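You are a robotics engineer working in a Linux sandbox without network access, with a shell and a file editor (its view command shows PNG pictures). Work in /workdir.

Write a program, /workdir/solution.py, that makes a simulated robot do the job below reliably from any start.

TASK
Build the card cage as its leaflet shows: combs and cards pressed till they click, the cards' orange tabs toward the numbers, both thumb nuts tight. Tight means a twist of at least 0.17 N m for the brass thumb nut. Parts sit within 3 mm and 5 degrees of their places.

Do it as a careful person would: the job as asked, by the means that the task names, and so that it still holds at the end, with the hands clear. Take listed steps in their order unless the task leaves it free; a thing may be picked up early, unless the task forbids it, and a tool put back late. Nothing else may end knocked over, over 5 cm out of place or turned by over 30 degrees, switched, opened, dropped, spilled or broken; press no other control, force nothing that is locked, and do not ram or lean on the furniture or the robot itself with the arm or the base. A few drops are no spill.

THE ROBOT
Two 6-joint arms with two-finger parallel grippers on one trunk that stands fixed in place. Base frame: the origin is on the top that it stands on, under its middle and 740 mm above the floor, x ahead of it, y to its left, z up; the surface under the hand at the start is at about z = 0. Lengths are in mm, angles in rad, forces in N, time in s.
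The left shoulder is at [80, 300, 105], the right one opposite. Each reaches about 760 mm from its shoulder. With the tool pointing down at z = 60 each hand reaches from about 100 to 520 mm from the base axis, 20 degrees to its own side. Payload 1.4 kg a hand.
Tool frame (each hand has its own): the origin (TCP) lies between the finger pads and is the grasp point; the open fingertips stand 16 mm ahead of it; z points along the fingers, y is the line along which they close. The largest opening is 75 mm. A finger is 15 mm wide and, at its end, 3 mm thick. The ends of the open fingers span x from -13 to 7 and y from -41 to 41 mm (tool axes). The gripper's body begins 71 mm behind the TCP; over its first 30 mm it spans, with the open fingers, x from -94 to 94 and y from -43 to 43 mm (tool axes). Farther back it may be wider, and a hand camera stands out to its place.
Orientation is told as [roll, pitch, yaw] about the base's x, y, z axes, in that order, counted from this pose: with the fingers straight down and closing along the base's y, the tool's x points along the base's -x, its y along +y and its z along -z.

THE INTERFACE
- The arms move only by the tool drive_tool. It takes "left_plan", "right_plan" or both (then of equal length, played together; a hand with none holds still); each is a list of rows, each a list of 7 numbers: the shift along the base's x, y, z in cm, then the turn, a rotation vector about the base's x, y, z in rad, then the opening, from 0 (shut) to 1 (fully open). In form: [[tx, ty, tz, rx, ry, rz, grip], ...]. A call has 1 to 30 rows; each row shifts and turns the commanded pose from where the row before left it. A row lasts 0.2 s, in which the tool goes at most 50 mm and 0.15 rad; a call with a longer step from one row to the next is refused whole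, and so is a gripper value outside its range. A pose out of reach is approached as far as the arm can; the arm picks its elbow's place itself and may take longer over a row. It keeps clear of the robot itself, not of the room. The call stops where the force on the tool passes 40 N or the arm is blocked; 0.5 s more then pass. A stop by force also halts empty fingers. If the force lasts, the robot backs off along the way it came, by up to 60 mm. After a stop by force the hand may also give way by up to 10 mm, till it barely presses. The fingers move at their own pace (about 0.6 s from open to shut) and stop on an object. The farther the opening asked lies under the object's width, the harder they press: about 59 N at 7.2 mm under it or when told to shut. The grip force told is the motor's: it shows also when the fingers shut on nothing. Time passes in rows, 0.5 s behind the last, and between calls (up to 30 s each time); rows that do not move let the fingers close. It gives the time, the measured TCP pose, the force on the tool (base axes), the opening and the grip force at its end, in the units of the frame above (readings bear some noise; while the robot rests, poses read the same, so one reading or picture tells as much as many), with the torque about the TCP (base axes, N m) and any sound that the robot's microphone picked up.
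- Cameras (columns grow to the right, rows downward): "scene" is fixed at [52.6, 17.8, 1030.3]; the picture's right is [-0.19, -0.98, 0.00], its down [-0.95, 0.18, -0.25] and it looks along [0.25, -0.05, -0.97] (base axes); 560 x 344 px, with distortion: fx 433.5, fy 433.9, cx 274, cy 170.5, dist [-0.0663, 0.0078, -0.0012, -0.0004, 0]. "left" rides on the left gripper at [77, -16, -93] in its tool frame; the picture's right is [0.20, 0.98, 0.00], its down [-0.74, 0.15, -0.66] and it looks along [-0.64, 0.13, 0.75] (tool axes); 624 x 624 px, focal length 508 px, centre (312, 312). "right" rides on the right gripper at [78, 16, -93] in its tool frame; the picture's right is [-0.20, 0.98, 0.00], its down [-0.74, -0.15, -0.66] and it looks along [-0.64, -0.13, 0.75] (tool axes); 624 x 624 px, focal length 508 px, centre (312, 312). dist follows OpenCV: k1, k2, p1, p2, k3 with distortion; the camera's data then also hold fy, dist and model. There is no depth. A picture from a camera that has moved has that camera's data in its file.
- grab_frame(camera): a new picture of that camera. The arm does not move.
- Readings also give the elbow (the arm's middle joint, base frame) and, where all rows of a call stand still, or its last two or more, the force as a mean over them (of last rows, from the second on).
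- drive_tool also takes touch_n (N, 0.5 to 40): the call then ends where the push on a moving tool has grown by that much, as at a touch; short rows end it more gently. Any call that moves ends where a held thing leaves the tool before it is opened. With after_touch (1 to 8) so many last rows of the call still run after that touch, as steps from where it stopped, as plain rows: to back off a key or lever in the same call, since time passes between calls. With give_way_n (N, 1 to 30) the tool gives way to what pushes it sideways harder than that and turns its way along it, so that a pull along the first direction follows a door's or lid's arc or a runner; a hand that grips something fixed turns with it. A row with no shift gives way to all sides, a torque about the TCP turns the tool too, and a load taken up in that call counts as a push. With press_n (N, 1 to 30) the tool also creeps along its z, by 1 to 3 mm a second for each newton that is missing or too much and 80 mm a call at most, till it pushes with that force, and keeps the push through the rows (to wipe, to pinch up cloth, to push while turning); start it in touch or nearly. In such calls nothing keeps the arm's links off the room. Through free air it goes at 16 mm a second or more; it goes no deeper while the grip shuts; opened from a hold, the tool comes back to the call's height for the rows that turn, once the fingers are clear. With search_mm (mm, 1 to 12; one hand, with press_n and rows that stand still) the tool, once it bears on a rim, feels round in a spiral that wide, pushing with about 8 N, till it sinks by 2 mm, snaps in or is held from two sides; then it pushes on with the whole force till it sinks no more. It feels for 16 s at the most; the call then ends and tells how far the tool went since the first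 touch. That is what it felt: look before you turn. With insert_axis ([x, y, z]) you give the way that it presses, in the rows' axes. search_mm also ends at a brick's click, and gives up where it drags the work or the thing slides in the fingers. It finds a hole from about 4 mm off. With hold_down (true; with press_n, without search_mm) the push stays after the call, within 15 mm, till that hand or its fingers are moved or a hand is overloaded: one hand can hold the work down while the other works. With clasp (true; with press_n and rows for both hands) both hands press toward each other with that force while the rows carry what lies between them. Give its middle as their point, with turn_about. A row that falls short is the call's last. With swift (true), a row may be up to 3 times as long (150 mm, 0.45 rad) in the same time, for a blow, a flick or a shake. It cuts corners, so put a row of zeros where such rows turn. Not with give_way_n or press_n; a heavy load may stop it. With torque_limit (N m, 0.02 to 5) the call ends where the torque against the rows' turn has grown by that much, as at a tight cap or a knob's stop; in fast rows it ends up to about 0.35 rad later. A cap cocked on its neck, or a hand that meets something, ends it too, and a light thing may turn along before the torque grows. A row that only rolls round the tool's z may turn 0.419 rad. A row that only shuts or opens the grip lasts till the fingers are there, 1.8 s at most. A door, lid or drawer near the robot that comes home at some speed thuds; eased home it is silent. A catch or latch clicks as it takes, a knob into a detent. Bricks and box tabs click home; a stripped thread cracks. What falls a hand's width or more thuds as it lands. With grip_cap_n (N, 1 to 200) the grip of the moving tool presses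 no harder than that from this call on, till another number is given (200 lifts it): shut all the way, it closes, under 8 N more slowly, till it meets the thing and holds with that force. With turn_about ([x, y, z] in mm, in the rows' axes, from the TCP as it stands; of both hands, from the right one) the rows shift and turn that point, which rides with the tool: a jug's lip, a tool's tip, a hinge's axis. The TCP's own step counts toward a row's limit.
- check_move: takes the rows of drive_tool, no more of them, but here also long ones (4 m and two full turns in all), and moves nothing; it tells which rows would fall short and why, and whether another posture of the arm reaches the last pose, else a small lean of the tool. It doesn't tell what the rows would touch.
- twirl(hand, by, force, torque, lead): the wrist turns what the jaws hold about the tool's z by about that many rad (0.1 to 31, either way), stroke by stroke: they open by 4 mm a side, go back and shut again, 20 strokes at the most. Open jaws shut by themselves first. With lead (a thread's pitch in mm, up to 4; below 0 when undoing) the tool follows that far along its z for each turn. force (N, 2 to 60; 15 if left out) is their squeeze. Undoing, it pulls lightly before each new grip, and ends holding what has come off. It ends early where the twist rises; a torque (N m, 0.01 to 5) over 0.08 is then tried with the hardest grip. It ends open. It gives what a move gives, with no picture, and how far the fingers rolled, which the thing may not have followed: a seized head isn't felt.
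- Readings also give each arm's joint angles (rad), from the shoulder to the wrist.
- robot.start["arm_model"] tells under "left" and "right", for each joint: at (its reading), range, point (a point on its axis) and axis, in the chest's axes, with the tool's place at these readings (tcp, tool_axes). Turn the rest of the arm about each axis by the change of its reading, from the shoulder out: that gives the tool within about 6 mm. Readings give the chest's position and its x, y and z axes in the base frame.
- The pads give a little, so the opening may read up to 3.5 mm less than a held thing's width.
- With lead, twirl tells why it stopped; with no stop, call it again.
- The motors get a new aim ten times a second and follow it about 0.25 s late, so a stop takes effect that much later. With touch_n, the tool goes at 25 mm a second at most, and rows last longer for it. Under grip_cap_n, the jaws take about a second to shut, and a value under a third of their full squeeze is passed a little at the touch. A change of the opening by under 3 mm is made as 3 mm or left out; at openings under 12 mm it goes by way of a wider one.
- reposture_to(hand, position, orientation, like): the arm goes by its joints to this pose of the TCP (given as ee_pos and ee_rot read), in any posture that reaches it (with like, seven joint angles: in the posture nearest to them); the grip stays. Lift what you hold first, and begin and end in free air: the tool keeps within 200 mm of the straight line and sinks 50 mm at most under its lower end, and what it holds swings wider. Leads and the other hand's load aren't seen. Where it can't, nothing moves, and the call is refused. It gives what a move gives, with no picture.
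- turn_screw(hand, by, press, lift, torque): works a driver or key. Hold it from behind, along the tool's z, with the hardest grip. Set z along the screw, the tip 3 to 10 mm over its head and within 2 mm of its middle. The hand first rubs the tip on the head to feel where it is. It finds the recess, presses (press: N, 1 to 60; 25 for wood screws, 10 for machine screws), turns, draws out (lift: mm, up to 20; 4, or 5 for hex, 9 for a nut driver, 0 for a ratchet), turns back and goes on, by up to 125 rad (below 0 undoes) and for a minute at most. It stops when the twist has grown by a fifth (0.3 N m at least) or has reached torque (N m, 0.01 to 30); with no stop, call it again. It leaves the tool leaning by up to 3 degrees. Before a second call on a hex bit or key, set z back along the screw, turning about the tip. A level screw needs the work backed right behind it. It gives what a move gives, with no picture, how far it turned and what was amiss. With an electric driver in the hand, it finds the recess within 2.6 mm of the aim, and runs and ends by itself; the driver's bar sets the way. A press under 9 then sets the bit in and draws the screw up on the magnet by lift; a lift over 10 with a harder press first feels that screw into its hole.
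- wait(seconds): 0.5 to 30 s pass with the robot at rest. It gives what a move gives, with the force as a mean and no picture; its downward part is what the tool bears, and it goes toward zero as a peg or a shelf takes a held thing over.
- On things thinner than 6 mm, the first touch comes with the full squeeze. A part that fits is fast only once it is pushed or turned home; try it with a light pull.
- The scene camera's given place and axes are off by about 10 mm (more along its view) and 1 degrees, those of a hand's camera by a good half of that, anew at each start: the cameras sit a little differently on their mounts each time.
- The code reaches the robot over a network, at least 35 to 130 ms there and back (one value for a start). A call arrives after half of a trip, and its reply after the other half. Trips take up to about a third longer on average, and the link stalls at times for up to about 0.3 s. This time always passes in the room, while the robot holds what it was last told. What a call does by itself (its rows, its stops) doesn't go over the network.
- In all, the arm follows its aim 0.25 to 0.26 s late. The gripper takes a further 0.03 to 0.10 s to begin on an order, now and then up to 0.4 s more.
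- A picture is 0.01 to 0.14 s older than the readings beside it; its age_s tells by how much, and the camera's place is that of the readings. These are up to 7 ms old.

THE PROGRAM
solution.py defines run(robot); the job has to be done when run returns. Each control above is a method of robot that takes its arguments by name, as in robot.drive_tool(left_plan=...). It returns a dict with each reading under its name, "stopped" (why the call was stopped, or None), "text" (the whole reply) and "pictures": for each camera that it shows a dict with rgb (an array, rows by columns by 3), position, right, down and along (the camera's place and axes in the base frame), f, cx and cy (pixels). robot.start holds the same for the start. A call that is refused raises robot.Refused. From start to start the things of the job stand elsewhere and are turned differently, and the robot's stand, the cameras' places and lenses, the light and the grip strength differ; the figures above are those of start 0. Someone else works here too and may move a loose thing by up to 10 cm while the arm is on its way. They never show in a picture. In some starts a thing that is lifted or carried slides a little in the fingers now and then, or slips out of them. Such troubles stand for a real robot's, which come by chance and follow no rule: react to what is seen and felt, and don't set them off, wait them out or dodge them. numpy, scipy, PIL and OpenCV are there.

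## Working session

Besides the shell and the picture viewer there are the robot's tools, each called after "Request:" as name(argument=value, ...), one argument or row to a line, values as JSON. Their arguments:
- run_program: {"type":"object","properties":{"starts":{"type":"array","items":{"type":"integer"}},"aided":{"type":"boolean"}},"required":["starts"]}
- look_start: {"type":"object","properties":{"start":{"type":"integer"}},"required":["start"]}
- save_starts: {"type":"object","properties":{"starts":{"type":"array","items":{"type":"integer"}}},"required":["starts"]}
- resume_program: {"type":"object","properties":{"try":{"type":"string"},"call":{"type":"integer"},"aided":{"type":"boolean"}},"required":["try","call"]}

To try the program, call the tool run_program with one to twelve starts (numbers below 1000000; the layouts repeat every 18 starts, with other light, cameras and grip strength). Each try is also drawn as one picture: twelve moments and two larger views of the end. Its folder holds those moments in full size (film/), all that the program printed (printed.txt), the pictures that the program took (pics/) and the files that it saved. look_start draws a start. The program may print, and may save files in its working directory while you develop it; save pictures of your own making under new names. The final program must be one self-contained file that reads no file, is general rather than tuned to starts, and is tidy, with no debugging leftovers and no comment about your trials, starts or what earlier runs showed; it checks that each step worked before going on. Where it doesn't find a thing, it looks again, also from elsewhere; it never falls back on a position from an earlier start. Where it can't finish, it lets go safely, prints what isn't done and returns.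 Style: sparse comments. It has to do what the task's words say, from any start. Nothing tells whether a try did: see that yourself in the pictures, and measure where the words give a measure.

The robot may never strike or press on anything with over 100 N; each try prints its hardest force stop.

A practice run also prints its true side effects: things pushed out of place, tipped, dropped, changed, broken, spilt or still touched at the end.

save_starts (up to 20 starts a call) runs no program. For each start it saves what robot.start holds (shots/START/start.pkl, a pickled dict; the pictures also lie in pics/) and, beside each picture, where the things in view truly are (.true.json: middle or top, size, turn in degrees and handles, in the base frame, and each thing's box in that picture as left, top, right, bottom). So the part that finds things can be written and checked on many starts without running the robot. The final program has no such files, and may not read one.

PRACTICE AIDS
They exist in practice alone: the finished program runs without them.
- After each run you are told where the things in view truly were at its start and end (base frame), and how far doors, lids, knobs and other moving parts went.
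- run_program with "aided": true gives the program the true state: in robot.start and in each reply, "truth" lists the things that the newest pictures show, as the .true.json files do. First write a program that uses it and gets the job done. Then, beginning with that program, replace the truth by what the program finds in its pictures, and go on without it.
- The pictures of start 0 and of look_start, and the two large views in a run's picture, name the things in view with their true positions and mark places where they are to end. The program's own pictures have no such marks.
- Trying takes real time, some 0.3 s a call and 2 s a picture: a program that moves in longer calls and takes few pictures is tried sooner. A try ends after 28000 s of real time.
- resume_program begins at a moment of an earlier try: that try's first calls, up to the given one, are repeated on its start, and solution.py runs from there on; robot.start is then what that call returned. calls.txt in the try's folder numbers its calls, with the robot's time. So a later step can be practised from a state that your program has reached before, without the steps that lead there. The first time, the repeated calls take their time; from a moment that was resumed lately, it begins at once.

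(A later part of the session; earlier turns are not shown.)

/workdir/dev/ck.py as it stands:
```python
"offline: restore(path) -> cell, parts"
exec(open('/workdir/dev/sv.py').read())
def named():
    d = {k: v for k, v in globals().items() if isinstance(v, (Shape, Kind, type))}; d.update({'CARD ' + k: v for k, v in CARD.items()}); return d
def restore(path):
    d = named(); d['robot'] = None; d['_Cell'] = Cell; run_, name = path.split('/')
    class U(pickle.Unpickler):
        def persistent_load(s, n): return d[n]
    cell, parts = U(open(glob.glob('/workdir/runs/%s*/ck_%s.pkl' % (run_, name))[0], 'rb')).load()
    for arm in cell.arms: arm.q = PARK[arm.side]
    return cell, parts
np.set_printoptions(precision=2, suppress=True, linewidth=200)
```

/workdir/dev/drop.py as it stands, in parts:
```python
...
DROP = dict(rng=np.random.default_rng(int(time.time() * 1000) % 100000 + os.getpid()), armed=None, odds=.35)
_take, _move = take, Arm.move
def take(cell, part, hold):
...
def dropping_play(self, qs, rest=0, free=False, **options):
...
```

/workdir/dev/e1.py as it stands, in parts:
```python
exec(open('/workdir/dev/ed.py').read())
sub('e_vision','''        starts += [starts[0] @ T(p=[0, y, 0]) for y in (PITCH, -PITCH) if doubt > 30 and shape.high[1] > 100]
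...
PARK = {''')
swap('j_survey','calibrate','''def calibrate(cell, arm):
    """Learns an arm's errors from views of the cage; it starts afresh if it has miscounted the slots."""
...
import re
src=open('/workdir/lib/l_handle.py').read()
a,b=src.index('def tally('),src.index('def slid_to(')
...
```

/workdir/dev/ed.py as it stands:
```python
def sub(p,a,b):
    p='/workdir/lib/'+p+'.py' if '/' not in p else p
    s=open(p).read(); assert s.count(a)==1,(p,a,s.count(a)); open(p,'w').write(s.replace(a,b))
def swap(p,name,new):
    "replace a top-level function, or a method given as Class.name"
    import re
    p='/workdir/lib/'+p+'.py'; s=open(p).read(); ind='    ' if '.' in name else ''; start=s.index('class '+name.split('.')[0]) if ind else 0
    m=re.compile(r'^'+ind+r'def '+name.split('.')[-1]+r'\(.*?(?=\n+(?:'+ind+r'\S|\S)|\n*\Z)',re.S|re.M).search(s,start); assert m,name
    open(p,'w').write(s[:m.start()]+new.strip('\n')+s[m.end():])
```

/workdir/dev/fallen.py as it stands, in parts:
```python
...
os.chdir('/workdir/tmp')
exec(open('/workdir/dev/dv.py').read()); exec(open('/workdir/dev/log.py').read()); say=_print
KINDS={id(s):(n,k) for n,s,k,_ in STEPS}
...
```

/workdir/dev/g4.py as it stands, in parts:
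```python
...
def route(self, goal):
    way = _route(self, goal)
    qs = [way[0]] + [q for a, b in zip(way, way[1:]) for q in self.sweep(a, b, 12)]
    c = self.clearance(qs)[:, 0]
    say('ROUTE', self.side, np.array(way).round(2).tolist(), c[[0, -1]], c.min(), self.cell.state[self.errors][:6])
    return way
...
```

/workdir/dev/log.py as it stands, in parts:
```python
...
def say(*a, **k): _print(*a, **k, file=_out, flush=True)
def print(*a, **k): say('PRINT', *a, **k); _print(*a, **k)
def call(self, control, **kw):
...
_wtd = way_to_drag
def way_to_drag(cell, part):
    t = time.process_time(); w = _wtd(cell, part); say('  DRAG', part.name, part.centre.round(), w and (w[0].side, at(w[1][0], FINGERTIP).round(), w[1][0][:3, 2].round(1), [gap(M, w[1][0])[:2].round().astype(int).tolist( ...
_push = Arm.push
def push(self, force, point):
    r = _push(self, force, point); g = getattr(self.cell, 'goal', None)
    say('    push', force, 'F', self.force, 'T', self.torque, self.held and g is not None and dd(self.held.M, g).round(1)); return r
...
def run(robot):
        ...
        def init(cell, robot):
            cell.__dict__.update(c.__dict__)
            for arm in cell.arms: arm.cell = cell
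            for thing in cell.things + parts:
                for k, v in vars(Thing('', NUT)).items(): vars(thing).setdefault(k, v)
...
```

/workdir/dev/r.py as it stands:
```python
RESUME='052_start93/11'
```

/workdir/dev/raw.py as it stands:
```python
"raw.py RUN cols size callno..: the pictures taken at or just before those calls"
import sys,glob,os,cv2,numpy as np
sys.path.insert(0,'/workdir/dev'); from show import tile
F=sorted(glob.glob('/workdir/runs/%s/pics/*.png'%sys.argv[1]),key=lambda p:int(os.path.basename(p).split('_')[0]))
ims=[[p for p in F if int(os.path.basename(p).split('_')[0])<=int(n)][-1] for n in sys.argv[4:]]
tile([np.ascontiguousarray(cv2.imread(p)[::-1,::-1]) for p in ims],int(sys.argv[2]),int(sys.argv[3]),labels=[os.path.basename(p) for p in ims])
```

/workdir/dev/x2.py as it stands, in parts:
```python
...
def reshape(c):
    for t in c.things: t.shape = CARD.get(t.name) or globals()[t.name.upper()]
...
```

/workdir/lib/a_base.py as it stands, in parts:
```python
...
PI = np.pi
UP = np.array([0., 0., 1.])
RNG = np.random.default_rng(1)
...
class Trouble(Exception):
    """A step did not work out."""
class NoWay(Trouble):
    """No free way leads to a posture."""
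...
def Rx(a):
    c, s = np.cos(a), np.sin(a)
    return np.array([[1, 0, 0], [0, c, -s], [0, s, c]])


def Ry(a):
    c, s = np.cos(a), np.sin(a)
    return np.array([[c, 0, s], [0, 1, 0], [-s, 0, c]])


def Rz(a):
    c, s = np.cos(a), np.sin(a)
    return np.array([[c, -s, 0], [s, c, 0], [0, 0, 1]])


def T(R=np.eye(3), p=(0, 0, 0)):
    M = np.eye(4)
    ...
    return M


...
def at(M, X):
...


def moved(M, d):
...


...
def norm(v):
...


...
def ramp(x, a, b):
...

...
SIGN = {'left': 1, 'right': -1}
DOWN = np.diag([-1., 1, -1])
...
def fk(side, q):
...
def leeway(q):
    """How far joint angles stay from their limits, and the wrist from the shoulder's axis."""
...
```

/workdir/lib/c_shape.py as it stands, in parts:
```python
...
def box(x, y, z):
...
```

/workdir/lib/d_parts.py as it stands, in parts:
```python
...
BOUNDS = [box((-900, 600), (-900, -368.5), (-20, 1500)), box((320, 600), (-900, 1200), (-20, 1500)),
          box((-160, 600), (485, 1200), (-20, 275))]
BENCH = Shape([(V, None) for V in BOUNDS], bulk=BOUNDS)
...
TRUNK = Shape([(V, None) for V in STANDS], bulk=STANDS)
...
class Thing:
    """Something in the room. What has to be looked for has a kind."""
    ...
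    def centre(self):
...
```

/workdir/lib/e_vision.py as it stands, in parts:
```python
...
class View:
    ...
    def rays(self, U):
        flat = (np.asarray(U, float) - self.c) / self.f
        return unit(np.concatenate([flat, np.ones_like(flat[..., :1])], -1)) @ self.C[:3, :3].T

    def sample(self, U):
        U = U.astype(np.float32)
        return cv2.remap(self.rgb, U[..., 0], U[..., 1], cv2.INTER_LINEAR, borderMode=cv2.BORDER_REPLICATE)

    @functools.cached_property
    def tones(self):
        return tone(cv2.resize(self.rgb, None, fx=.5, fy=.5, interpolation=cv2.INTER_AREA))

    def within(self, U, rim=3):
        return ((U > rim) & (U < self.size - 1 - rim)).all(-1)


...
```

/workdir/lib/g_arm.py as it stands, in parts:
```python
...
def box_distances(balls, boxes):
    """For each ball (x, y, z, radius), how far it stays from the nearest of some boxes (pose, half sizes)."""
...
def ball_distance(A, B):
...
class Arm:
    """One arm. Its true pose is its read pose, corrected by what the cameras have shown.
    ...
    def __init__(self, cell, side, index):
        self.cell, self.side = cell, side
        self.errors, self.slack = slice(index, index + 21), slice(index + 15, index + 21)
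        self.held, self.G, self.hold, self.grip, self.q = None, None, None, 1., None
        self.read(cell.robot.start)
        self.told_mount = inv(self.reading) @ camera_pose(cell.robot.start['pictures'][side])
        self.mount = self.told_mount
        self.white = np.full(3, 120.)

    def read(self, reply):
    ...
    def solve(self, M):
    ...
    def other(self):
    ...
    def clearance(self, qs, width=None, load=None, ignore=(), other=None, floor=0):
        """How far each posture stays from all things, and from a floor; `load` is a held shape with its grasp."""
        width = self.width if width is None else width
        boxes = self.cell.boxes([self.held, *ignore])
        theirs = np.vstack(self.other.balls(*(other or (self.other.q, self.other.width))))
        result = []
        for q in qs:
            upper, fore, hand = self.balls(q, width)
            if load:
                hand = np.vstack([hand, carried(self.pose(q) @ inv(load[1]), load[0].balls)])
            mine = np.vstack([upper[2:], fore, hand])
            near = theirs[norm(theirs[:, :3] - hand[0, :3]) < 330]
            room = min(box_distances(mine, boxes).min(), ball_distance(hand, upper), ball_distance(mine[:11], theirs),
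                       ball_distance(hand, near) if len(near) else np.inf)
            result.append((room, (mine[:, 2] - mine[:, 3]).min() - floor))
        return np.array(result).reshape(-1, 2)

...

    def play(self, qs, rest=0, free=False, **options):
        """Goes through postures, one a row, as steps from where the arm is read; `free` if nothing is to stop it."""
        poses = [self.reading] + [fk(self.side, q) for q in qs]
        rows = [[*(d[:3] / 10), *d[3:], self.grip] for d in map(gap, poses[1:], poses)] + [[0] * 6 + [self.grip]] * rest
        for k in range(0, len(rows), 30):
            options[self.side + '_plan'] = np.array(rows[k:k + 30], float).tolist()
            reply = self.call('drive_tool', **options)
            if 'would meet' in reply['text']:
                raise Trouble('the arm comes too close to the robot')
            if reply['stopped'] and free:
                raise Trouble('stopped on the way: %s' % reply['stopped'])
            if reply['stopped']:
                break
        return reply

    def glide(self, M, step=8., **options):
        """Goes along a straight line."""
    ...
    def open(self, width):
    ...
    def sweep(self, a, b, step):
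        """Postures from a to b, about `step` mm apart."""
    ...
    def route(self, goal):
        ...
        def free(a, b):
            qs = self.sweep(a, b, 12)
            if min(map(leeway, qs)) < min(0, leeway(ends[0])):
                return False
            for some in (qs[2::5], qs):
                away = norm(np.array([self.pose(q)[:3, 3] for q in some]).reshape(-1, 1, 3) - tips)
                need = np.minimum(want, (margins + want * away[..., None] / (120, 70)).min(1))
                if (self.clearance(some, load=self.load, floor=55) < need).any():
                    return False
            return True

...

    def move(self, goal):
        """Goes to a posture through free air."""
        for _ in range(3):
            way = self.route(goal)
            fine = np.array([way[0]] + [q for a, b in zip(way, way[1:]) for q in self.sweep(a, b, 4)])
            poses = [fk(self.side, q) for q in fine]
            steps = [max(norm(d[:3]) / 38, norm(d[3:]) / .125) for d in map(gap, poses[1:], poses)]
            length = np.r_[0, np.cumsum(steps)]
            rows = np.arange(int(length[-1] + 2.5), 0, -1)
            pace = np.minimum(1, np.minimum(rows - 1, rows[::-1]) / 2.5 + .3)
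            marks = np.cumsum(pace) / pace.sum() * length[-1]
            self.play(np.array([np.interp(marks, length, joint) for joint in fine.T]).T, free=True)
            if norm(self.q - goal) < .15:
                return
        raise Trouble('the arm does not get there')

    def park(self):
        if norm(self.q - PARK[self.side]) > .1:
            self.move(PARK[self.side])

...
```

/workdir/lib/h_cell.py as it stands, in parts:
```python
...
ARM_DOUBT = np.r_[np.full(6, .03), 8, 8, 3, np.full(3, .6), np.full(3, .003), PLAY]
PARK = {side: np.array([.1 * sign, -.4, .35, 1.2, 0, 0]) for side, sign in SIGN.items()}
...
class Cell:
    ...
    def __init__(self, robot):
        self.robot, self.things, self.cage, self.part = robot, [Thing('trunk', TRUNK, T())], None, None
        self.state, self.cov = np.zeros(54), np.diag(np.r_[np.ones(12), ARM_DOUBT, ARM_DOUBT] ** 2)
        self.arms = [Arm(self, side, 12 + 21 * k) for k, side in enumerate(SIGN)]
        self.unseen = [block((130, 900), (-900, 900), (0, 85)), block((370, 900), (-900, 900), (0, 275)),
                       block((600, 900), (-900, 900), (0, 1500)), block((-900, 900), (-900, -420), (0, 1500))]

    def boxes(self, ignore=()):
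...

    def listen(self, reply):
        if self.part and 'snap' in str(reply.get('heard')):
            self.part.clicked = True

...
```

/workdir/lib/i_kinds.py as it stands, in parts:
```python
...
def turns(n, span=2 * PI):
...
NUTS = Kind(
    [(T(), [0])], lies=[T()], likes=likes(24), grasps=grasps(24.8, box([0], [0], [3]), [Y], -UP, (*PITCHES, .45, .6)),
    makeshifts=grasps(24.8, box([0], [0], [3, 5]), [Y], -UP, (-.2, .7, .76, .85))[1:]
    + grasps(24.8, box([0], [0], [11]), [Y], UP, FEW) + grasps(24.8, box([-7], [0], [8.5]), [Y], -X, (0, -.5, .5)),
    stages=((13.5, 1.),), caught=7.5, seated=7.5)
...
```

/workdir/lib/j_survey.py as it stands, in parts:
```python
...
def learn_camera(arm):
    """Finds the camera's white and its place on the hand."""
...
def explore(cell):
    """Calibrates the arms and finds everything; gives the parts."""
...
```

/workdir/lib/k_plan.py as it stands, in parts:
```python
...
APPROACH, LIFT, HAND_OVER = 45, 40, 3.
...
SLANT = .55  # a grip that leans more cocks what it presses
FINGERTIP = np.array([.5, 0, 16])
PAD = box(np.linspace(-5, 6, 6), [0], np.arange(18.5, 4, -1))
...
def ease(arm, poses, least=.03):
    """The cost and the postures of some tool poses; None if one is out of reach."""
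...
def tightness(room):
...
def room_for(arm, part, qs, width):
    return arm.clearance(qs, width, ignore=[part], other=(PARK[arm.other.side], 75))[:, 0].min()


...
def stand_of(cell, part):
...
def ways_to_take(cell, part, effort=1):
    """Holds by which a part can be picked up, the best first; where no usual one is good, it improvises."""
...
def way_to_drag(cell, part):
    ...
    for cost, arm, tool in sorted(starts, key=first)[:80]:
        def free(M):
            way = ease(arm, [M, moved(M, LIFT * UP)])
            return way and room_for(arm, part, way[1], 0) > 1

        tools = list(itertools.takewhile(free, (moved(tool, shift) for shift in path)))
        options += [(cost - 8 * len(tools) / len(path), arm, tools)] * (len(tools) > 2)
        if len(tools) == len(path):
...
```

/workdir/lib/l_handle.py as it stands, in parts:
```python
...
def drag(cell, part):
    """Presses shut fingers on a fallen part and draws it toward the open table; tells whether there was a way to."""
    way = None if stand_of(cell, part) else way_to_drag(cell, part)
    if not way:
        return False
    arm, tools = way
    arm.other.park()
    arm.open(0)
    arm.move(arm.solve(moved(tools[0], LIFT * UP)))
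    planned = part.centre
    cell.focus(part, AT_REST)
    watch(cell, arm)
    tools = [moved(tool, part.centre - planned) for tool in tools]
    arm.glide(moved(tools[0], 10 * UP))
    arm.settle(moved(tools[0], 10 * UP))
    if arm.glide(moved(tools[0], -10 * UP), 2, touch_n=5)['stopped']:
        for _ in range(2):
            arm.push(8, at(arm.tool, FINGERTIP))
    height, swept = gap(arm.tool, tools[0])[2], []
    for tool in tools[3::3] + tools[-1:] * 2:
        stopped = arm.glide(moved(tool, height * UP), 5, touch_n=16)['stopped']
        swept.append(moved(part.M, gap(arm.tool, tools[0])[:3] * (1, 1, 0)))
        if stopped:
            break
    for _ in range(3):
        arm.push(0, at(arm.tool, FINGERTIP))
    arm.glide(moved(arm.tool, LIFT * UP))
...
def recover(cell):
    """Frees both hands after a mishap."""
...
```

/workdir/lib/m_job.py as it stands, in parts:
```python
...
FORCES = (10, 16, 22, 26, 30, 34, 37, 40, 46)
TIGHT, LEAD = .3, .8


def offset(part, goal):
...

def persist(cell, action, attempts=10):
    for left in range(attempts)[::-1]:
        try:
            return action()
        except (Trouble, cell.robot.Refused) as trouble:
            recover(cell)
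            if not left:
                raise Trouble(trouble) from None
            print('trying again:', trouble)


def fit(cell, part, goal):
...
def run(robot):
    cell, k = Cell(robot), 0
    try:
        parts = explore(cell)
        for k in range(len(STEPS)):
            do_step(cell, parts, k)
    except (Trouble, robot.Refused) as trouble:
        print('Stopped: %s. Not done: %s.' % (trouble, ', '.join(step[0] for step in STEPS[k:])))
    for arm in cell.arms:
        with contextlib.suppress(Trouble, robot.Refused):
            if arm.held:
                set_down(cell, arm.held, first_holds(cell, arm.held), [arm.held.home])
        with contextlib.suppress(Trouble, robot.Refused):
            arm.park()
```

```bash
cd /workdir; rm -f tmp/a.png; timeout 100 python3 dev/raw.py 057_start172 2 600 780 854
```

```text
(no output)
```

View /workdir/tmp/a.png

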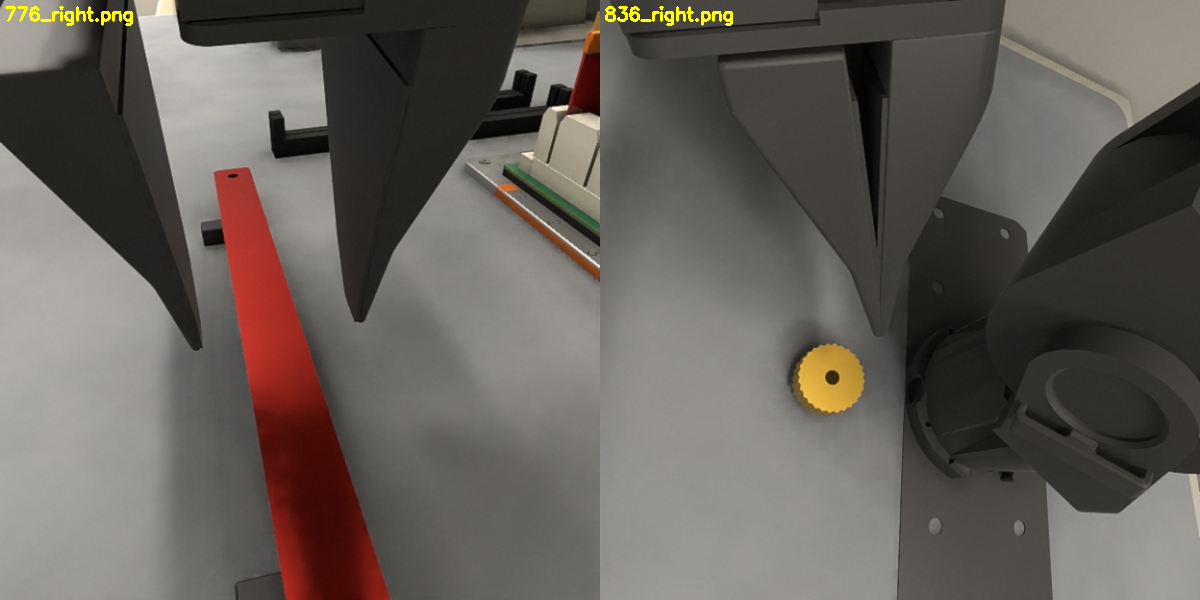

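```bash
cd /workdir; cat > tmp/e.py <<'EOF'
exec(open('/workdir/dev/ed.py').read())
sub('d_parts', """          box((-160, 600), (485, 1200), (-20, 275))]""", """          box((-160, 600), (485, 1200), (-20, 110)), box((60, 600), (410, 1200), (-20, 275))]""")
sub('g_arm', '''"""How far each posture stays from all things, and from a floor; `load` is a held shape with its grasp."""''',
 '''"""How far each posture stays from things, from the arms and from a floor; `load` is a shape and its grasp."""''')
sub('g_arm', """            room = min(box_distances(mine, boxes).min(), ball_distance(hand, upper), ball_distance(mine[:11], theirs),
                       ball_distance(hand, near) if len(near) else np.inf)
            result.append((room, (mine[:, 2] - mine[:, 3]).min() - floor))
        return np.array(result).reshape(-1, 2)""", """            arms = min(ball_distance(hand, np.vstack([upper, near])), ball_distance(mine[:11], theirs))
            result.append((box_distances(mine, boxes).min(), arms, (mine[:, 2] - mine[:, 3]).min() - floor))
        return np.array(result).reshape(-1, 3)""")
sub('k_plan', "other=(PARK[arm.other.side], 75))[:, 0].min()", "other=(PARK[arm.other.side], 75))[:, :2].min()")
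sub('g_arm', "away[..., None] / (120, 70)", "away[..., None] / (120, 120, 70)")
sub('g_arm', """    def play(self, qs, rest=0, free=False, **options):
        \"\"\"Goes through postures, one a row, as steps from where the arm is read; `free` if nothing is to stop it.\"\"\"
        poses = [self.reading] + [fk(self.side, q) for q in qs]
        rows = [[*(d[:3] / 10), *d[3:], self.grip] for d in map(gap, poses[1:], poses)] + [[0] * 6 + [self.grip]] * rest
        for k in range(0, len(rows), 30):
            options[self.side + '_plan'] = np.array(rows[k:k + 30], float).tolist()
            reply = self.call('drive_tool', **options)
            if 'would meet' in reply['text']:
                raise Trouble('the arm comes too close to the robot')
            if reply['stopped'] and free:
                raise Trouble('stopped on the way: %s' % reply['stopped'])
            if reply['stopped']:
                break
        return reply
""", """    def drive(self, qs, rest=0, **options):
        \"\"\"Goes through postures, one a row, as steps from where the arm is read.\"\"\"
        poses = [self.reading] + [fk(self.side, q) for q in qs]
        rows = [[*(d[:3] / 10), *d[3:], self.grip] for d in map(gap, poses[1:], poses)] + [[0] * 6 + [self.grip]] * rest
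        for k in range(0, len(rows), 30):
            options[self.side + '_plan'] = np.array(rows[k:k + 30], float).tolist()
            reply = self.call('drive_tool', **options)
            if reply['stopped'] or 'would meet' in reply['text']:
                break
        return reply

    def play(self, qs, **options):
        \"\"\"Drives through postures; where the robot's own guard objects, it backs out the way that it came.\"\"\"
        way = np.array([self.q, *qs])
        reply = self.drive(qs, **options)
        if 'would meet' in reply['text']:
            self.barred.append(self.q)
            self.drive(way[norm(way - self.q).argmin()::-1][:4])
            raise NoWay('the arm comes too close to the robot')
        return reply
""")
sub('g_arm', "        self.white = np.full(3, 120.)\n", "        self.white, self.barred = np.full(3, 120.), []\n")
sub('g_arm', """            if min(map(leeway, qs)) < min(0, leeway(ends[0])):
                return False
""", """            if min(map(leeway, qs)) < min(0, leeway(ends[0])):
                return False
            if any(norm(qs - q).min() < min(.3, .8 * norm(ends - q).min()) for q in self.barred):
                return False
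""")
swap('g_arm', 'move', '''    def move(self, goal):
        """Goes to a posture through free air."""
        self.barred = []
        for _ in range(4):
            way = self.route(goal)
            fine = np.array([way[0]] + [q for a, b in zip(way, way[1:]) for q in self.sweep(a, b, 4)])
            poses = [fk(self.side, q) for q in fine]
            steps = [max(norm(d[:3]) / 38, norm(d[3:]) / .125) for d in map(gap, poses[1:], poses)]
            length = np.r_[0, np.cumsum(steps)]
            rows = np.arange(int(length[-1] + 2.5), 0, -1)
            pace = np.minimum(1, np.minimum(rows - 1, rows[::-1]) / 2.5 + .3)
            marks = np.cumsum(pace) / pace.sum() * length[-1]
            with contextlib.suppress(NoWay):
                if stopped := self.play(np.array([np.interp(marks, length, joint) for joint in fine.T]).T)['stopped']:
                    raise Trouble('stopped on the way: %s' % stopped)
                if norm(self.q - goal) < .15:
                    return
        raise NoWay('the arm does not get there')
''')
EOF
python3 tmp/e.py; cat dev/ed.py; grep -n "free=\|\.play(" lib/*.py dev/log.py dev/drop.py; git diff --no-index --stat bak_lib_0320 lib | cat
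```

```text
def sub(p,a,b):
    p='/workdir/lib/'+p+'.py' if '/' not in p else p
    s=open(p).read(); assert s.count(a)==1,(p,a,s.count(a)); open(p,'w').write(s.replace(a,b))
def swap(p,name,new):
    "replace a top-level function, or a method given as Class.name"
    import re
    p='/workdir/lib/'+p+'.py'; s=open(p).read(); ind='    ' if '.' in name else ''; start=s.index('class '+name.split('.')[0]) if ind else 0
    m=re.compile(r'^'+ind+r'def '+name.split('.')[-1]+r'\(.*?(?=\n+(?:'+ind+r'\S|\S)|\n*\Z)',re.S|re.M).search(s,start); assert m,name
    open(p,'w').write(s[:m.start()]+new.strip('\n')+s[m.end():])
lib/g_arm.py:175:        return self.play([np.clip(q, LOW + .005, HIGH - .005) for q in qs], **options)
lib/g_arm.py:182:        return self.play([self.q + step * k / 3 for k in (1, 2, 3)], rest=3)
lib/g_arm.py:195:            self.play([], rest=1)
lib/g_arm.py:199:        self.play([], rest=1, grip_cap_n=force)
lib/g_arm.py:247:            self.play(np.array([np.interp(marks, length, joint) for joint in fine.T]).T, free=True)
lib/m_job.py:130:    ended = arm.play(qs, torque_limit=TIGHT if hard else .12)['stopped'] or hard and arm.torque @ UP > TIGHT
lib/m_job.py:155:        arm.play([arm.solve(nut.M @ hold.G) for hold in holds[len(behind) - 1::-1]])
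dev/drop.py:8:def dropping_play(self, qs, rest=0, free=False, **options):Traceback (most recent call last):
  File "/workdir/tmp/e.py", line 56, in <module>
    swap('g_arm', 'move', '''    def move(self, goal):
    ~~~~^^^^^^^^^^^^^^^^^^^^^^^^^^^^^^^^^^^^^^^^^^^^^^
            """Goes to a posture through free air."""
            ^^^^^^^^^^^^^^^^^^^^^^^^^^^^^^^^^^^^^^^^^
    ...<15 lines>...
            raise NoWay('the arm does not get there')
            ^^^^^^^^^^^^^^^^^^^^^^^^^^^^^^^^^^^^^^^^^
    ''')
    ^^^^
  File "<string>", line 8, in swap
AssertionError: move
bash: git: command not found
```

```bash
cd /workdir; cat > tmp/e.py <<'EOF'
exec(open('/workdir/dev/ed.py').read())
swap('g_arm', 'Arm.move', '''    def move(self, goal):
        """Goes to a posture through free air."""
        self.barred = []
        for _ in range(4):
            way = self.route(goal)
            fine = np.array([way[0]] + [q for a, b in zip(way, way[1:]) for q in self.sweep(a, b, 4)])
            poses = [fk(self.side, q) for q in fine]
            steps = [max(norm(d[:3]) / 38, norm(d[3:]) / .125) for d in map(gap, poses[1:], poses)]
            length = np.r_[0, np.cumsum(steps)]
            rows = np.arange(int(length[-1] + 2.5), 0, -1)
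            pace = np.minimum(1, np.minimum(rows - 1, rows[::-1]) / 2.5 + .3)
            marks = np.cumsum(pace) / pace.sum() * length[-1]
            with contextlib.suppress(NoWay):
                if stopped := self.play(np.array([np.interp(marks, length, joint) for joint in fine.T]).T)['stopped']:
                    raise Trouble('stopped on the way: %s' % stopped)
                if norm(self.q - goal) < .15:
                    return
        raise NoWay('the arm does not get there')
''')
sub('h_cell', """        self.robot, self.things, self.cage, self.part = robot, [Thing('trunk', TRUNK, T())], None, None
        self.state, self.cov = np.zeros(54), np.diag(np.r_[np.ones(12), ARM_DOUBT, ARM_DOUBT] ** 2)
        self.arms = [Arm(self, side, 12 + 21 * k) for k, side in enumerate(SIGN)]
""", """        self.robot, self.time = robot, 0.
        self.reset()
        self.arms = [Arm(self, side, 12 + 21 * k) for k, side in enumerate(SIGN)]

    def reset(self):
        self.things, self.cage, self.part = [Thing('trunk', TRUNK, T())], None, None
        self.state, self.cov = np.zeros(54), np.diag(np.r_[np.ones(12), ARM_DOUBT, ARM_DOUBT] ** 2)
""")
sub('h_cell', """    def listen(self, reply):
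""", """    def listen(self, reply):
        self.time = reply.get('time', self.time)
""")
sub('j_survey', """    for arm in cell.arms:
        arm.park()
    for arm in cell.arms:
        learn_camera(arm)""", """    cell.reset()
    for arm in cell.arms:
        arm.park()
    for arm in cell.arms:
        learn_camera(arm)""")
swap('m_job', 'persist', '''def persist(cell, action, attempts=10):
    begun = cell.time
    for left in range(attempts)[::-1]:
        try:
            return action()
        except (Trouble, cell.robot.Refused) as trouble:
            recover(cell)
            if not left or cell.time > begun + PATIENCE:
                raise Trouble(trouble) from None
            print('trying again:', trouble)
''')
sub('m_job', "TIGHT, LEAD = .3, .8\n", "TIGHT, LEAD = .3, .8\nPATIENCE = 2000  # seconds for one step\n")
sub('m_job', "        parts = explore(cell)\n", "        parts = persist(cell, lambda: explore(cell), 3)\n")
EOF
python3 tmp/e.py; cat dev/drop.py; cat dev/nt.py
```

```text
# drops each part once on its way (practice only)
DROP = dict(rng=np.random.default_rng(int(time.time() * 1000) % 100000 + os.getpid()), armed=None, odds=.35)
_take, _move = take, Arm.move
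def take(cell, part, hold):
    _take(cell, part, hold)
    if not getattr(part, 'dropped', 0) and DROP['rng'].random() < DROP['odds']: DROP['armed'] = part
    part.dropped = 1
def dropping_play(self, qs, rest=0, free=False, **options):
    part = DROP['armed']
    if not (free and part and self.held is part): return play(self, qs, rest, free, **options)
    DROP['armed'] = None
    k = DROP['rng'].integers(1, len(qs) + 1)
    poses = [self.reading] + [fk(self.side, q) for q in qs[:k + 2]]
    rows = [[*(d[:3] / 10), *d[3:], 0. if i < k - 1 else min(1, (self.width + 14) / 75)] for i, d in enumerate(map(gap, poses[1:], poses))]
    for i in range(0, len(rows), 30): self.call('drive_tool', **{self.side + '_plan': np.array(rows[i:i + 30], float).tolist()})
    part.M = self.pose(qs[k - 1]) @ inv(self.G); M = part.M
    self.glide(moved(self.tool, 25 * UP)) if ease(self, [moved(self.tool, 25 * UP)]) else None
    self.shut(); part.M = M
    say('DROPPED', part.name, 'row', k, 'of', len(qs), part.centre.round())
    raise Trouble('dropped')
Arm.play = dropping_play
def tighten(cell, nut, goal): pass
_rescue = rescue_nuts
def rescue_nuts(cell):
    DROP['odds'], odds = 0, DROP['odds']
    try: _rescue(cell)
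    finally:
        DROP['odds'] = odds
        for p in cell.things: p.dropped = 0
def tighten(cell, nut, goal): pass
```

```bash
cd /workdir; cat > tmp/e.py <<'EOF'
exec(open('/workdir/dev/ed.py').read())
sub('/workdir/dev/drop.py', """def dropping_play(self, qs, rest=0, free=False, **options):
    part = DROP['armed']
    if not (free and part and self.held is part): return play(self, qs, rest, free, **options)""", """def dropping_play(self, qs, **options):
    part = DROP['armed']
    if not (sys._getframe(1).f_code.co_name == 'move' and part and self.held is part): return play(self, qs, **options)""")
sub('k_plan', """def way_to_drag(cell, part):""", '''def passable(arm, part, tools, width):
    """The first of some tool poses, as far as an arm can follow them and rise from them."""
    def free(tool):
        way = ease(arm, [tool, moved(tool, LIFT * UP)])
        return way and room_for(arm, part, way[1], width) > 1

    return list(itertools.takewhile(free, tools))


def way_to_drag(cell, part):''')
sub('k_plan', """        def free(M):
            way = ease(arm, [M, moved(M, LIFT * UP)])
            return way and room_for(arm, part, way[1], 0) > 1

        tools = list(itertools.takewhile(free, (moved(tool, shift) for shift in path)))
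""", """        tools = passable(arm, part, [moved(tool, shift) for shift in path], 0)
""")
sub('k_plan', """@functools.cache
def meeting_poses""", '''def way_to_shove(cell, nut):
    """An arm and the tool poses through which its fingers, a little apart, shove a nut into the open; or None."""
    M, options = nut.M, []
    for turn in turns(24):
        shifts = np.arange(-24, 100, 8)[:, None] * Rz(turn)[:, 0]
        rooms = box_distances(np.c_[nut.centre + shifts[3:], np.full(len(shifts) - 3, 6)], cell.boxes([nut]))
        nut.M = moved(M, shifts[-1])
        hardship, nut.M = min(map(first, ways_to_take(cell, nut, 0)), default=9), M
        for arm in cell.arms * 60 * int(rooms.min() > min(6, rooms[0] - 1)):
            stray, skew, pitch = RNG.uniform((-.3, -.6, -.9), (.3, .6, .7))
            R = Rz(turn + stray + PI * RNG.integers(2)) @ DOWN @ Rx(skew) @ Ry(pitch)
            tools = [T(R, nut.centre * (1, 1, 0) + shift + 4 * UP) @ T(p=-FINGERTIP) for shift in shifts]
            way = ease(arm, [moved(tools[0], height * UP) for height in (0, 15, LIFT)])
            if way and (room := room_for(arm, None, way[1], FORK)) > 1:
                berth = arm.berth(way[1][0], FORK, (PARK[arm.other.side], 75))
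                cost = way[0] + tightness(room) + 1.5 * ramp(berth, 36, 8) + hardship + RNG.random()
                options.append((cost, arm, tools))
    ways = [(cost, arm, passable(arm, nut, tools, FORK)) for cost, arm, tools in sorted(options, key=first)[:30]]
    ways = [(cost - .6 * len(tools), arm, tools) for cost, arm, tools in ways if len(tools) > 5]
    return min(ways, key=first)[1:] if ways else None


@functools.cache
def meeting_poses''')
sub('k_plan', "FINGERTIP = np.array", "FORK = 12  # the opening with which the fingers shove a nut\nFINGERTIP = np.array")
EOF
python3 tmp/e.py
cat > dev/n2.py <<'EOF'
exec(open('/workdir/dev/ck.py').read())
cell,parts=restore('057_start172/11')
nut=[p for p in parts if p.name=='nut' and p.M[1,3]>-300][0]
for x,y in ((120,-300),(130,-298),(136,-308),(150,-300),(120,-340),(135,-350),(120,-280),(135,-265),(380,-140),(480,-160)):
    nut.M=T(p=[x,y,0]); t=time.time()
    w=way_to_shove(cell,nut)
    print(x,y,w and (w[0].side,at(w[1][0],FINGERTIP).round(),at(w[1][-1],FINGERTIP).round(),w[1][0][:3,2],w[0].berth(w[0].solve(w[1][0]),FORK,(PARK[w[0].other.side],75)).round()),'%.0fs'%(time.time()-t),flush=True)
EOF
timeout 550 python3 dev/n2.py
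```

```text
120 -300 None 37s
130 -298 ('right', array([ 118., -277.,    4.]), array([ 178., -381.,    4.]), array([-0.47, -0.38, -0.8 ]), np.float64(4.0)) 36s
136 -308 ('right', array([ 136., -284.,    4.]), array([ 136., -404.,    4.]), array([-0.45, -0.21, -0.87]), np.float64(16.0)) 33s
150 -300 ('right', array([ 144., -323.,    4.]), array([ 175., -207.,    4.]), array([-0.35,  0.43, -0.83]), np.float64(30.0)) 32s
120 -340 ('right', array([ 120., -364.,    4.]), array([ 120., -324.,    4.]), array([-0.48,  0.13, -0.87]), np.float64(12.0)) 29s
135 -350 ('right', array([ 114., -362.,    4.]), array([ 218., -302.,    4.]), array([ 0.07,  0.46, -0.88]), np.float64(5.0)) 28s
120 -280 None 37s
135 -265 ('right', array([ 135., -289.,    4.]), array([ 135., -169.,    4.]), array([-0.52,  0.35, -0.78]), np.float64(21.0)) 36s
380 -140 None 19s
480 -160 None 13s
```

```bash
cd /workdir; cat > tmp/e.py <<'EOF'
exec(open('/workdir/dev/ed.py').read())
sub('l_handle', '''    """Presses shut fingers on a fallen part and draws it toward the open table; tells whether there was a way to."""
    way = None if stand_of(cell, part) else way_to_drag(cell, part)
    if not way:
        return False
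    arm, tools = way
    arm.other.park()
    arm.open(0)
''', '''    """Shoves a part, or presses on it and draws it, toward the open table; tells whether there was a way to."""
    shove = part.kind is NUTS and way_to_shove(cell, part)
    way = shove or not stand_of(cell, part) and way_to_drag(cell, part)
    if not way:
        return False
    (arm, tools), (width, depth, force) = way, (FORK, 0, 0) if shove else (0, 10, 8)
    arm.other.park()
    arm.open(width)
''')
sub('l_handle', '''    if arm.glide(moved(tools[0], -10 * UP), 2, touch_n=5)['stopped']:
        for _ in range(2):
            arm.push(8, at(arm.tool, FINGERTIP))
''', '''    if arm.glide(moved(tools[0], -depth * UP), 2, touch_n=5)['stopped']:
        for _ in range(2):
            arm.push(force, at(arm.tool, FINGERTIP))
''')
sub('/workdir/dev/log.py', "_push = Arm.push\n", """_wts = way_to_shove
def way_to_shove(cell, part):
    t = time.process_time(); w = _wts(cell, part); say('  SHOVE', part.name, part.centre.round(), w and (w[0].side, at(w[1][0], FINGERTIP).round(), at(w[1][-1], FINGERTIP).round(), w[1][0][:3, 2].round(1)), 'cpu %.0f' % (time.process_time() - t)); return w
_push = Arm.push
""")
sub('/workdir/dev/log.py', "            for arm in cell.arms: arm.cell = cell\n", "            for arm in cell.arms: arm.cell = cell; arm.barred = []\n            cell.time = getattr(cell, 't', 0)\n")
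EOF
python3 tmp/e.py; echo "RESUME='057_start172/11'" > dev/r.py; LIMIT=1500 ./mk dev/log.py dev/nt.py dev/r.py
```

```text
(no output)
```

Request:
resume_program(
  try="057_start172",
  call=754,
  aided=true,
)

```text
start 172: the program ran to its end; ended at 1791 s after 173 calls; force stops 0; side effects: none; picture: runs/062_start172/film.png
truly, at the start (base frame, mm): spacer pillar middle [303.0, -320.0, 38.0], turned -90.0 degrees; spacer pillar middle [303.0, -375.0, 38.0], turned -90.0 degrees; locking bar middle [218.0, -152.0, 13.0], turned -90.0 degrees; guide comb middle [339.0, -167.0, 18.0], turned -94.0 degrees; guide comb middle [278.0, -155.0, 18.0], turned -101.0 degrees; power card middle [418.0, -441.0, 37.0], turned -90.0 degrees; processor card middle [418.0, 29.0, 37.0], turned -90.0 degrees; memory card middle [418.0, 119.0, 37.0], turned -90.0 degrees; memory card middle [418.0, -351.0, 37.0], turned -90.0 degrees; video card middle [288.0, 39.0, 37.0], turned -90.0 degrees; sound card middle [418.0, 74.0, 37.0], turned -90.0 degrees; port card middle [418.0, -396.0, 37.0], turned -90.0 degrees; brass thumb nut middle [234.0, -360.0, 7.0], turned 48.0 degrees; brass thumb nut middle [121.0, -239.0, 7.0], turned -49.0 degrees; scrap tray middle [398.0, 265.0, 11.0], turned -90.0 degrees; steel thumb nut middle [374.0, 424.0, 76.0], turned -90.0 degrees
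truly, at the end (base frame, mm): spacer pillar middle [417.0, -36.0, 46.0], turned -52.0 degrees; spacer pillar middle [418.0, -284.0, 46.0], turned -74.0 degrees; locking bar middle [418.0, -160.0, 85.0], turned -90.0 degrees; guide comb middle [377.0, -160.0, 30.0], turned -90.0 degrees; guide comb middle [459.0, -160.0, 30.0], turned 90.0 degrees; power card middle [418.0, -77.0, 49.0], turned -90.0 degrees; processor card middle [418.0, -105.0, 49.0], turned -90.0 degrees; memory card middle [418.0, -161.0, 49.0], turned -90.0 degrees; memory card middle [418.0, -133.0, 49.0], turned -90.0 degrees; video card middle [418.0, -189.0, 50.0], turned -90.0 degrees; sound card middle [418.0, -217.0, 49.0], turned -90.0 degrees; port card middle [418.0, -245.0, 50.0], turned -90.0 degrees; brass thumb nut middle [418.0, -284.0, 100.0], turned 61.0 degrees; brass thumb nut middle [418.0, -36.0, 100.0], turned 151.0 degrees; steel thumb nut middle [374.0, 424.0, 76.0], turned -90.0 degrees; cooling fan middle [374.0, 480.0, 62.0], turned -90.0 degrees
trying again: the nut is not where it was
```

```bash
cd /workdir; F='^    refine\|drive_tool \[.head pan, tilt: \[[-0-9., ]*\].\]'; grep -v "$F" runs/062_start172/dev.txt | grep -v "cage None" | cut -c1-220 | head -70
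```

```text
> fit [754] t=1367 real=940 nut [ 130. -246.    5.] 
> take [754] t=1367 real=943 nut [ 130. -246.    5.] l 3.7 G[ 9  5 21] z[-0.6 -0.3 -0.8] sp24
> reach_for [755] t=1384 real=953 nut [ 130. -246.    5.] l 3.7 G[ 9  5 21] z[-0.6 -0.3 -0.8] sp24
  pic 0 [758] left nut None  
> lose [758] t=1389 real=957 nut [ 130. -246.    5.]
< lose TROUBLE the nut is not where it was
< reach_for TROUBLE the nut is not where it was
< take TROUBLE the nut is not where it was
< fit TROUBLE the nut is not where it was
> recover [758] t=1389 real=957
PRINT trying again: the nut is not where it was
> fit [758] t=1389 real=957 nut [ 130. -246.    5.] 
> seek [758] t=1389 real=957 nut [ 130. -246.    5.]
  HUNT nut views 1 2 patch 41.0 -335.0 219.0 -157.0 -> 0.95 [ 134. -310.    7.] tilt 2 truth {(130.0, -299.0, 7.0): 0} cpu 2
  HUNT nut views 1 5 patch 75.0 -369.0 193.0 -251.0 -> 0.94 [ 135. -309.    8.] tilt 0 truth {(130.0, -299.0, 7.0): 0} cpu 4
> drag [773] t=1437 real=1049 nut [ 135. -309.    8.]
  SHOVE nut [ 135. -309.    8.] ('right', array([ 135., -285.,    4.]), array([ 135., -405.,    4.]), array([-0.5, -0.1, -0.9])) cpu 33
  pic 6 [777] right nut 49/53 [ 0.   8.8 -2.4 -0.2  0.1 -0.1]  
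   [780] right drive_tool ["stopped in row 5 (right hand): the force on the tool changed by as much as was asked; the commanded pose now lies on the row's line, as far along as t"] [-0.2  0.6  1.1]
    push 0 F [-0.1  0.8  0.2] T [-0.01  0.01  0.03] None
    push 0 F [1.1 0.4 0.2] T [-0.01  0.03  0.03] None
   [783] right drive_tool ["stopped in row 6 (right hand): the force on the tool changed by as much as was asked; the commanded pose now lies on the row's line, as far along as t"] [-0.3 -0.3  0.3]
    push 0 F [1.9 1.7 0.5] T [ 0.01  0.   -0.02] None
    push 0 F [ 0.6 -0.3 -1.5] T [-0.02 -0.01  0.02] None
    push 0 F [-1.4 -1.1  1. ] T [0.02 0.01 0.03] None
> seek [787] t=1495 real=1115 nut [ 136. -310.    7.]
  HUNT nut views 7 9 patch 47.0 -398.0 225.0 -221.0 -> 0.94 [ 134. -309.    7.] tilt 1 truth {(130.0, -301.0, 7.0): 0} cpu 3
  HUNT nut views 7 12 patch 76.0 -368.0 193.0 -250.0 -> 0.94 [ 135. -310.    7.] tilt 0 truth {(130.0, -301.0, 7.0): 0} cpu 5
> drag [804] t=1555 real=1219 nut [ 135. -310.    7.]
  SHOVE nut [ 135. -310.    7.] ('right', array([ 129., -286.,    4.]), array([ 160., -402.,    4.]), array([-0.3, -0.5, -0.8])) cpu 38
  pic 13 [808] right nut 44/51 [ 0.7  6.1 -2.6  0.   0.7 -0. ]  
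   [811] right drive_tool ["stopped in row 4 (right hand): the force on the tool changed by as much as was asked; the commanded pose now lies on the row's line, as far along as t"] [-0.5 -0.2 -0.2]
    push 0 F [-0.4 -0.9 -0.3] T [-0.01  0.    0.04] None
    push 0 F [0.4 0.  0.1] T [-0.03  0.   -0.03] None
    push 0 F [-0.1  0.7  1.7] T [-0.02  0.01 -0.02] None
    push 0 F [ 0.6 -0.1  0.2] T [-0.05 -0.01  0.  ] None
    push 0 F [-0.4 -0.3 -0.3] T [-0.03  0.04  0.  ] None
> seek [824] t=1623 real=1297 nut [ 160. -399.    6.]
  HUNT nut views 14 16 patch 72.0 -487.0 249.0 -310.0 -> 0.85 [ 155. -414.    4.] tilt 1 truth {(152.0, -411.0, 7.0): 0} cpu 3
  HUNT nut views 14 19 patch 96.0 -473.0 214.0 -355.0 -> 0.79 [ 155. -415.    4.] tilt 0 truth {(152.0, -411.0, 7.0): 0} cpu 5
> take [840] t=1664 real=1332 nut [ 155. -415.    7.] r 1.0 G[ 5  0 20] z[-0.3  0.  -0.9] sp14
> reach_for [840] t=1664 real=1332 nut [ 155. -415.    7.] r 1.0 G[ 5  0 20] z[-0.3  0.  -0.9] sp14
  pic 20 [843] right nut 54/54 [ 0.6 -1.8 -0.9 -0.  -0.  -0. ]  
  pic 21 [847] right nut 54/54 [ 0.4  0.9 -0.2 -0.1  0.1 -0. ]  
< reach_for widths [75.0, 23.1] [ 155.4 -415.9    6. ]
      truth brass thumb nut [234.0, -360.0, 7.0] 48.0 0
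      truth brass thumb nut [151.0, -410.0, 7.0] -53.0 0
  pic 22 [853] right nut 36/36 [-0.8 -0.2  1.1  0.1  0.2 -0.1]  
< take widths [75.0, 23.1] [ 154.6 -416.    45.7]
      truth brass thumb nut [234.0, -360.0, 7.0] 48.0 0
      truth brass thumb nut [151.0, -411.0, 46.0] -53.0 0
> examine [853] t=1686 real=1345 nut [ 155. -416.   46.]
  HUNT nut views 23 26 patch 227.0 -153.0 314.0 -65.0 -> 0.59 [ 266. -109.  222.] tilt 12 truth {} cpu 3
  pic 27 [862] right nut 35/35 [ 0.2  0.1 -0.   0.  -0.  -0. ] cage 
> insert [862] t=1706 real=1378 right 
  pic 29 [867] right nut 36/36 [-0.2 -0.3  0.1 -0.2  0.1  0. ]  err [ 0.8  1.1 25.7  0.1 -0.   0.1]
  pic 28 [867] left nut None cage err [ 0.8  1.1 25.7  0.1 -0.   0.1]
  pic 31 [872] right nut 31/36 [-0.  -0.   0.  -0.1 -0.   0. ]  err [ 0.3  0.2 13.4  0.1 -0.2  0.2]
  pic 30 [872] left nut 13/13 [-1.5 -2.6  0.6 -1.   0.3  0.1] cage err [-1.1 -2.3 14.  -0.8  0.1  0.3]
  pic 33 [878] right nut 33/36 [ 0.1  0.3 -0.1  0.2 -0.1 -0. ]  err [ 0.4  0.6 14.   0.4 -0.1 -0.1]
  pic 32 [878] left nut 14/14 [-0.2 -0.2 -0.1 -0.  -0.  -0. ] cage err [ 0.2  0.5 13.9  0.3 -0.1 -0.1]
> enter [878] t=1727 real=1404  
   [879] right drive_tool ["stopped in row 7 (right hand): the force on the tool changed by as much as was asked; the commanded pose now lies on the row's line, as far along as t"] [-2.4 -0.8 -1.3]
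  pic 35 [881] right nut 28/36 [ 0.1  0.2 -0.2 -0.2  0.1  0. ]  err [-0.1  0.8  4.1  0.1 -0.  -0. ]
  pic 34 [881] left nut 14/14 [-0.2 -0.7  0.3 -0.1  0.  -0. ] cage err [-0.3  0.2  4.4  0.  -0.  -0. ]
< enter widths [75.0, 23.1] [431.5 -44.   99. ]
      truth brass thumb nut [418.0, -36.0, 100.0] 151.0 0
    push 7 F [ 1.6  1.  11.2] T [-0.02  0.05 -0.02] [-1.4  0.6  2.8 -0.1 -0.   0.1]
    push 3 F [-1.7 -0.7 -0.8] T [ 0.01 -0.05  0.01] [-0.5  0.2  4.7 -0.2  0.2  0. ]
  pic 36 [888] left nut 47/55 [ 1.6 -1.5  2.9  0.1  0.2 -0. ] cage err [ 1.6 -1.5  2.8  0.1  0.2 -0. ]
```

```bash
cd /workdir; awk 'length>120 {print FILENAME": "FNR}' lib/*.py; python3 -m pyflakes lib/a_base.py >/dev/null 2>&1; ./mk; python3 -m pyflakes solution.py 2>&1 | head; sed -i '/^DROP = /s/odds=.35/odds=.35/' dev/drop.py; LIMIT=3300 ./mk dev/log.py
```

```text
python3.13: No module named pyflakes
```

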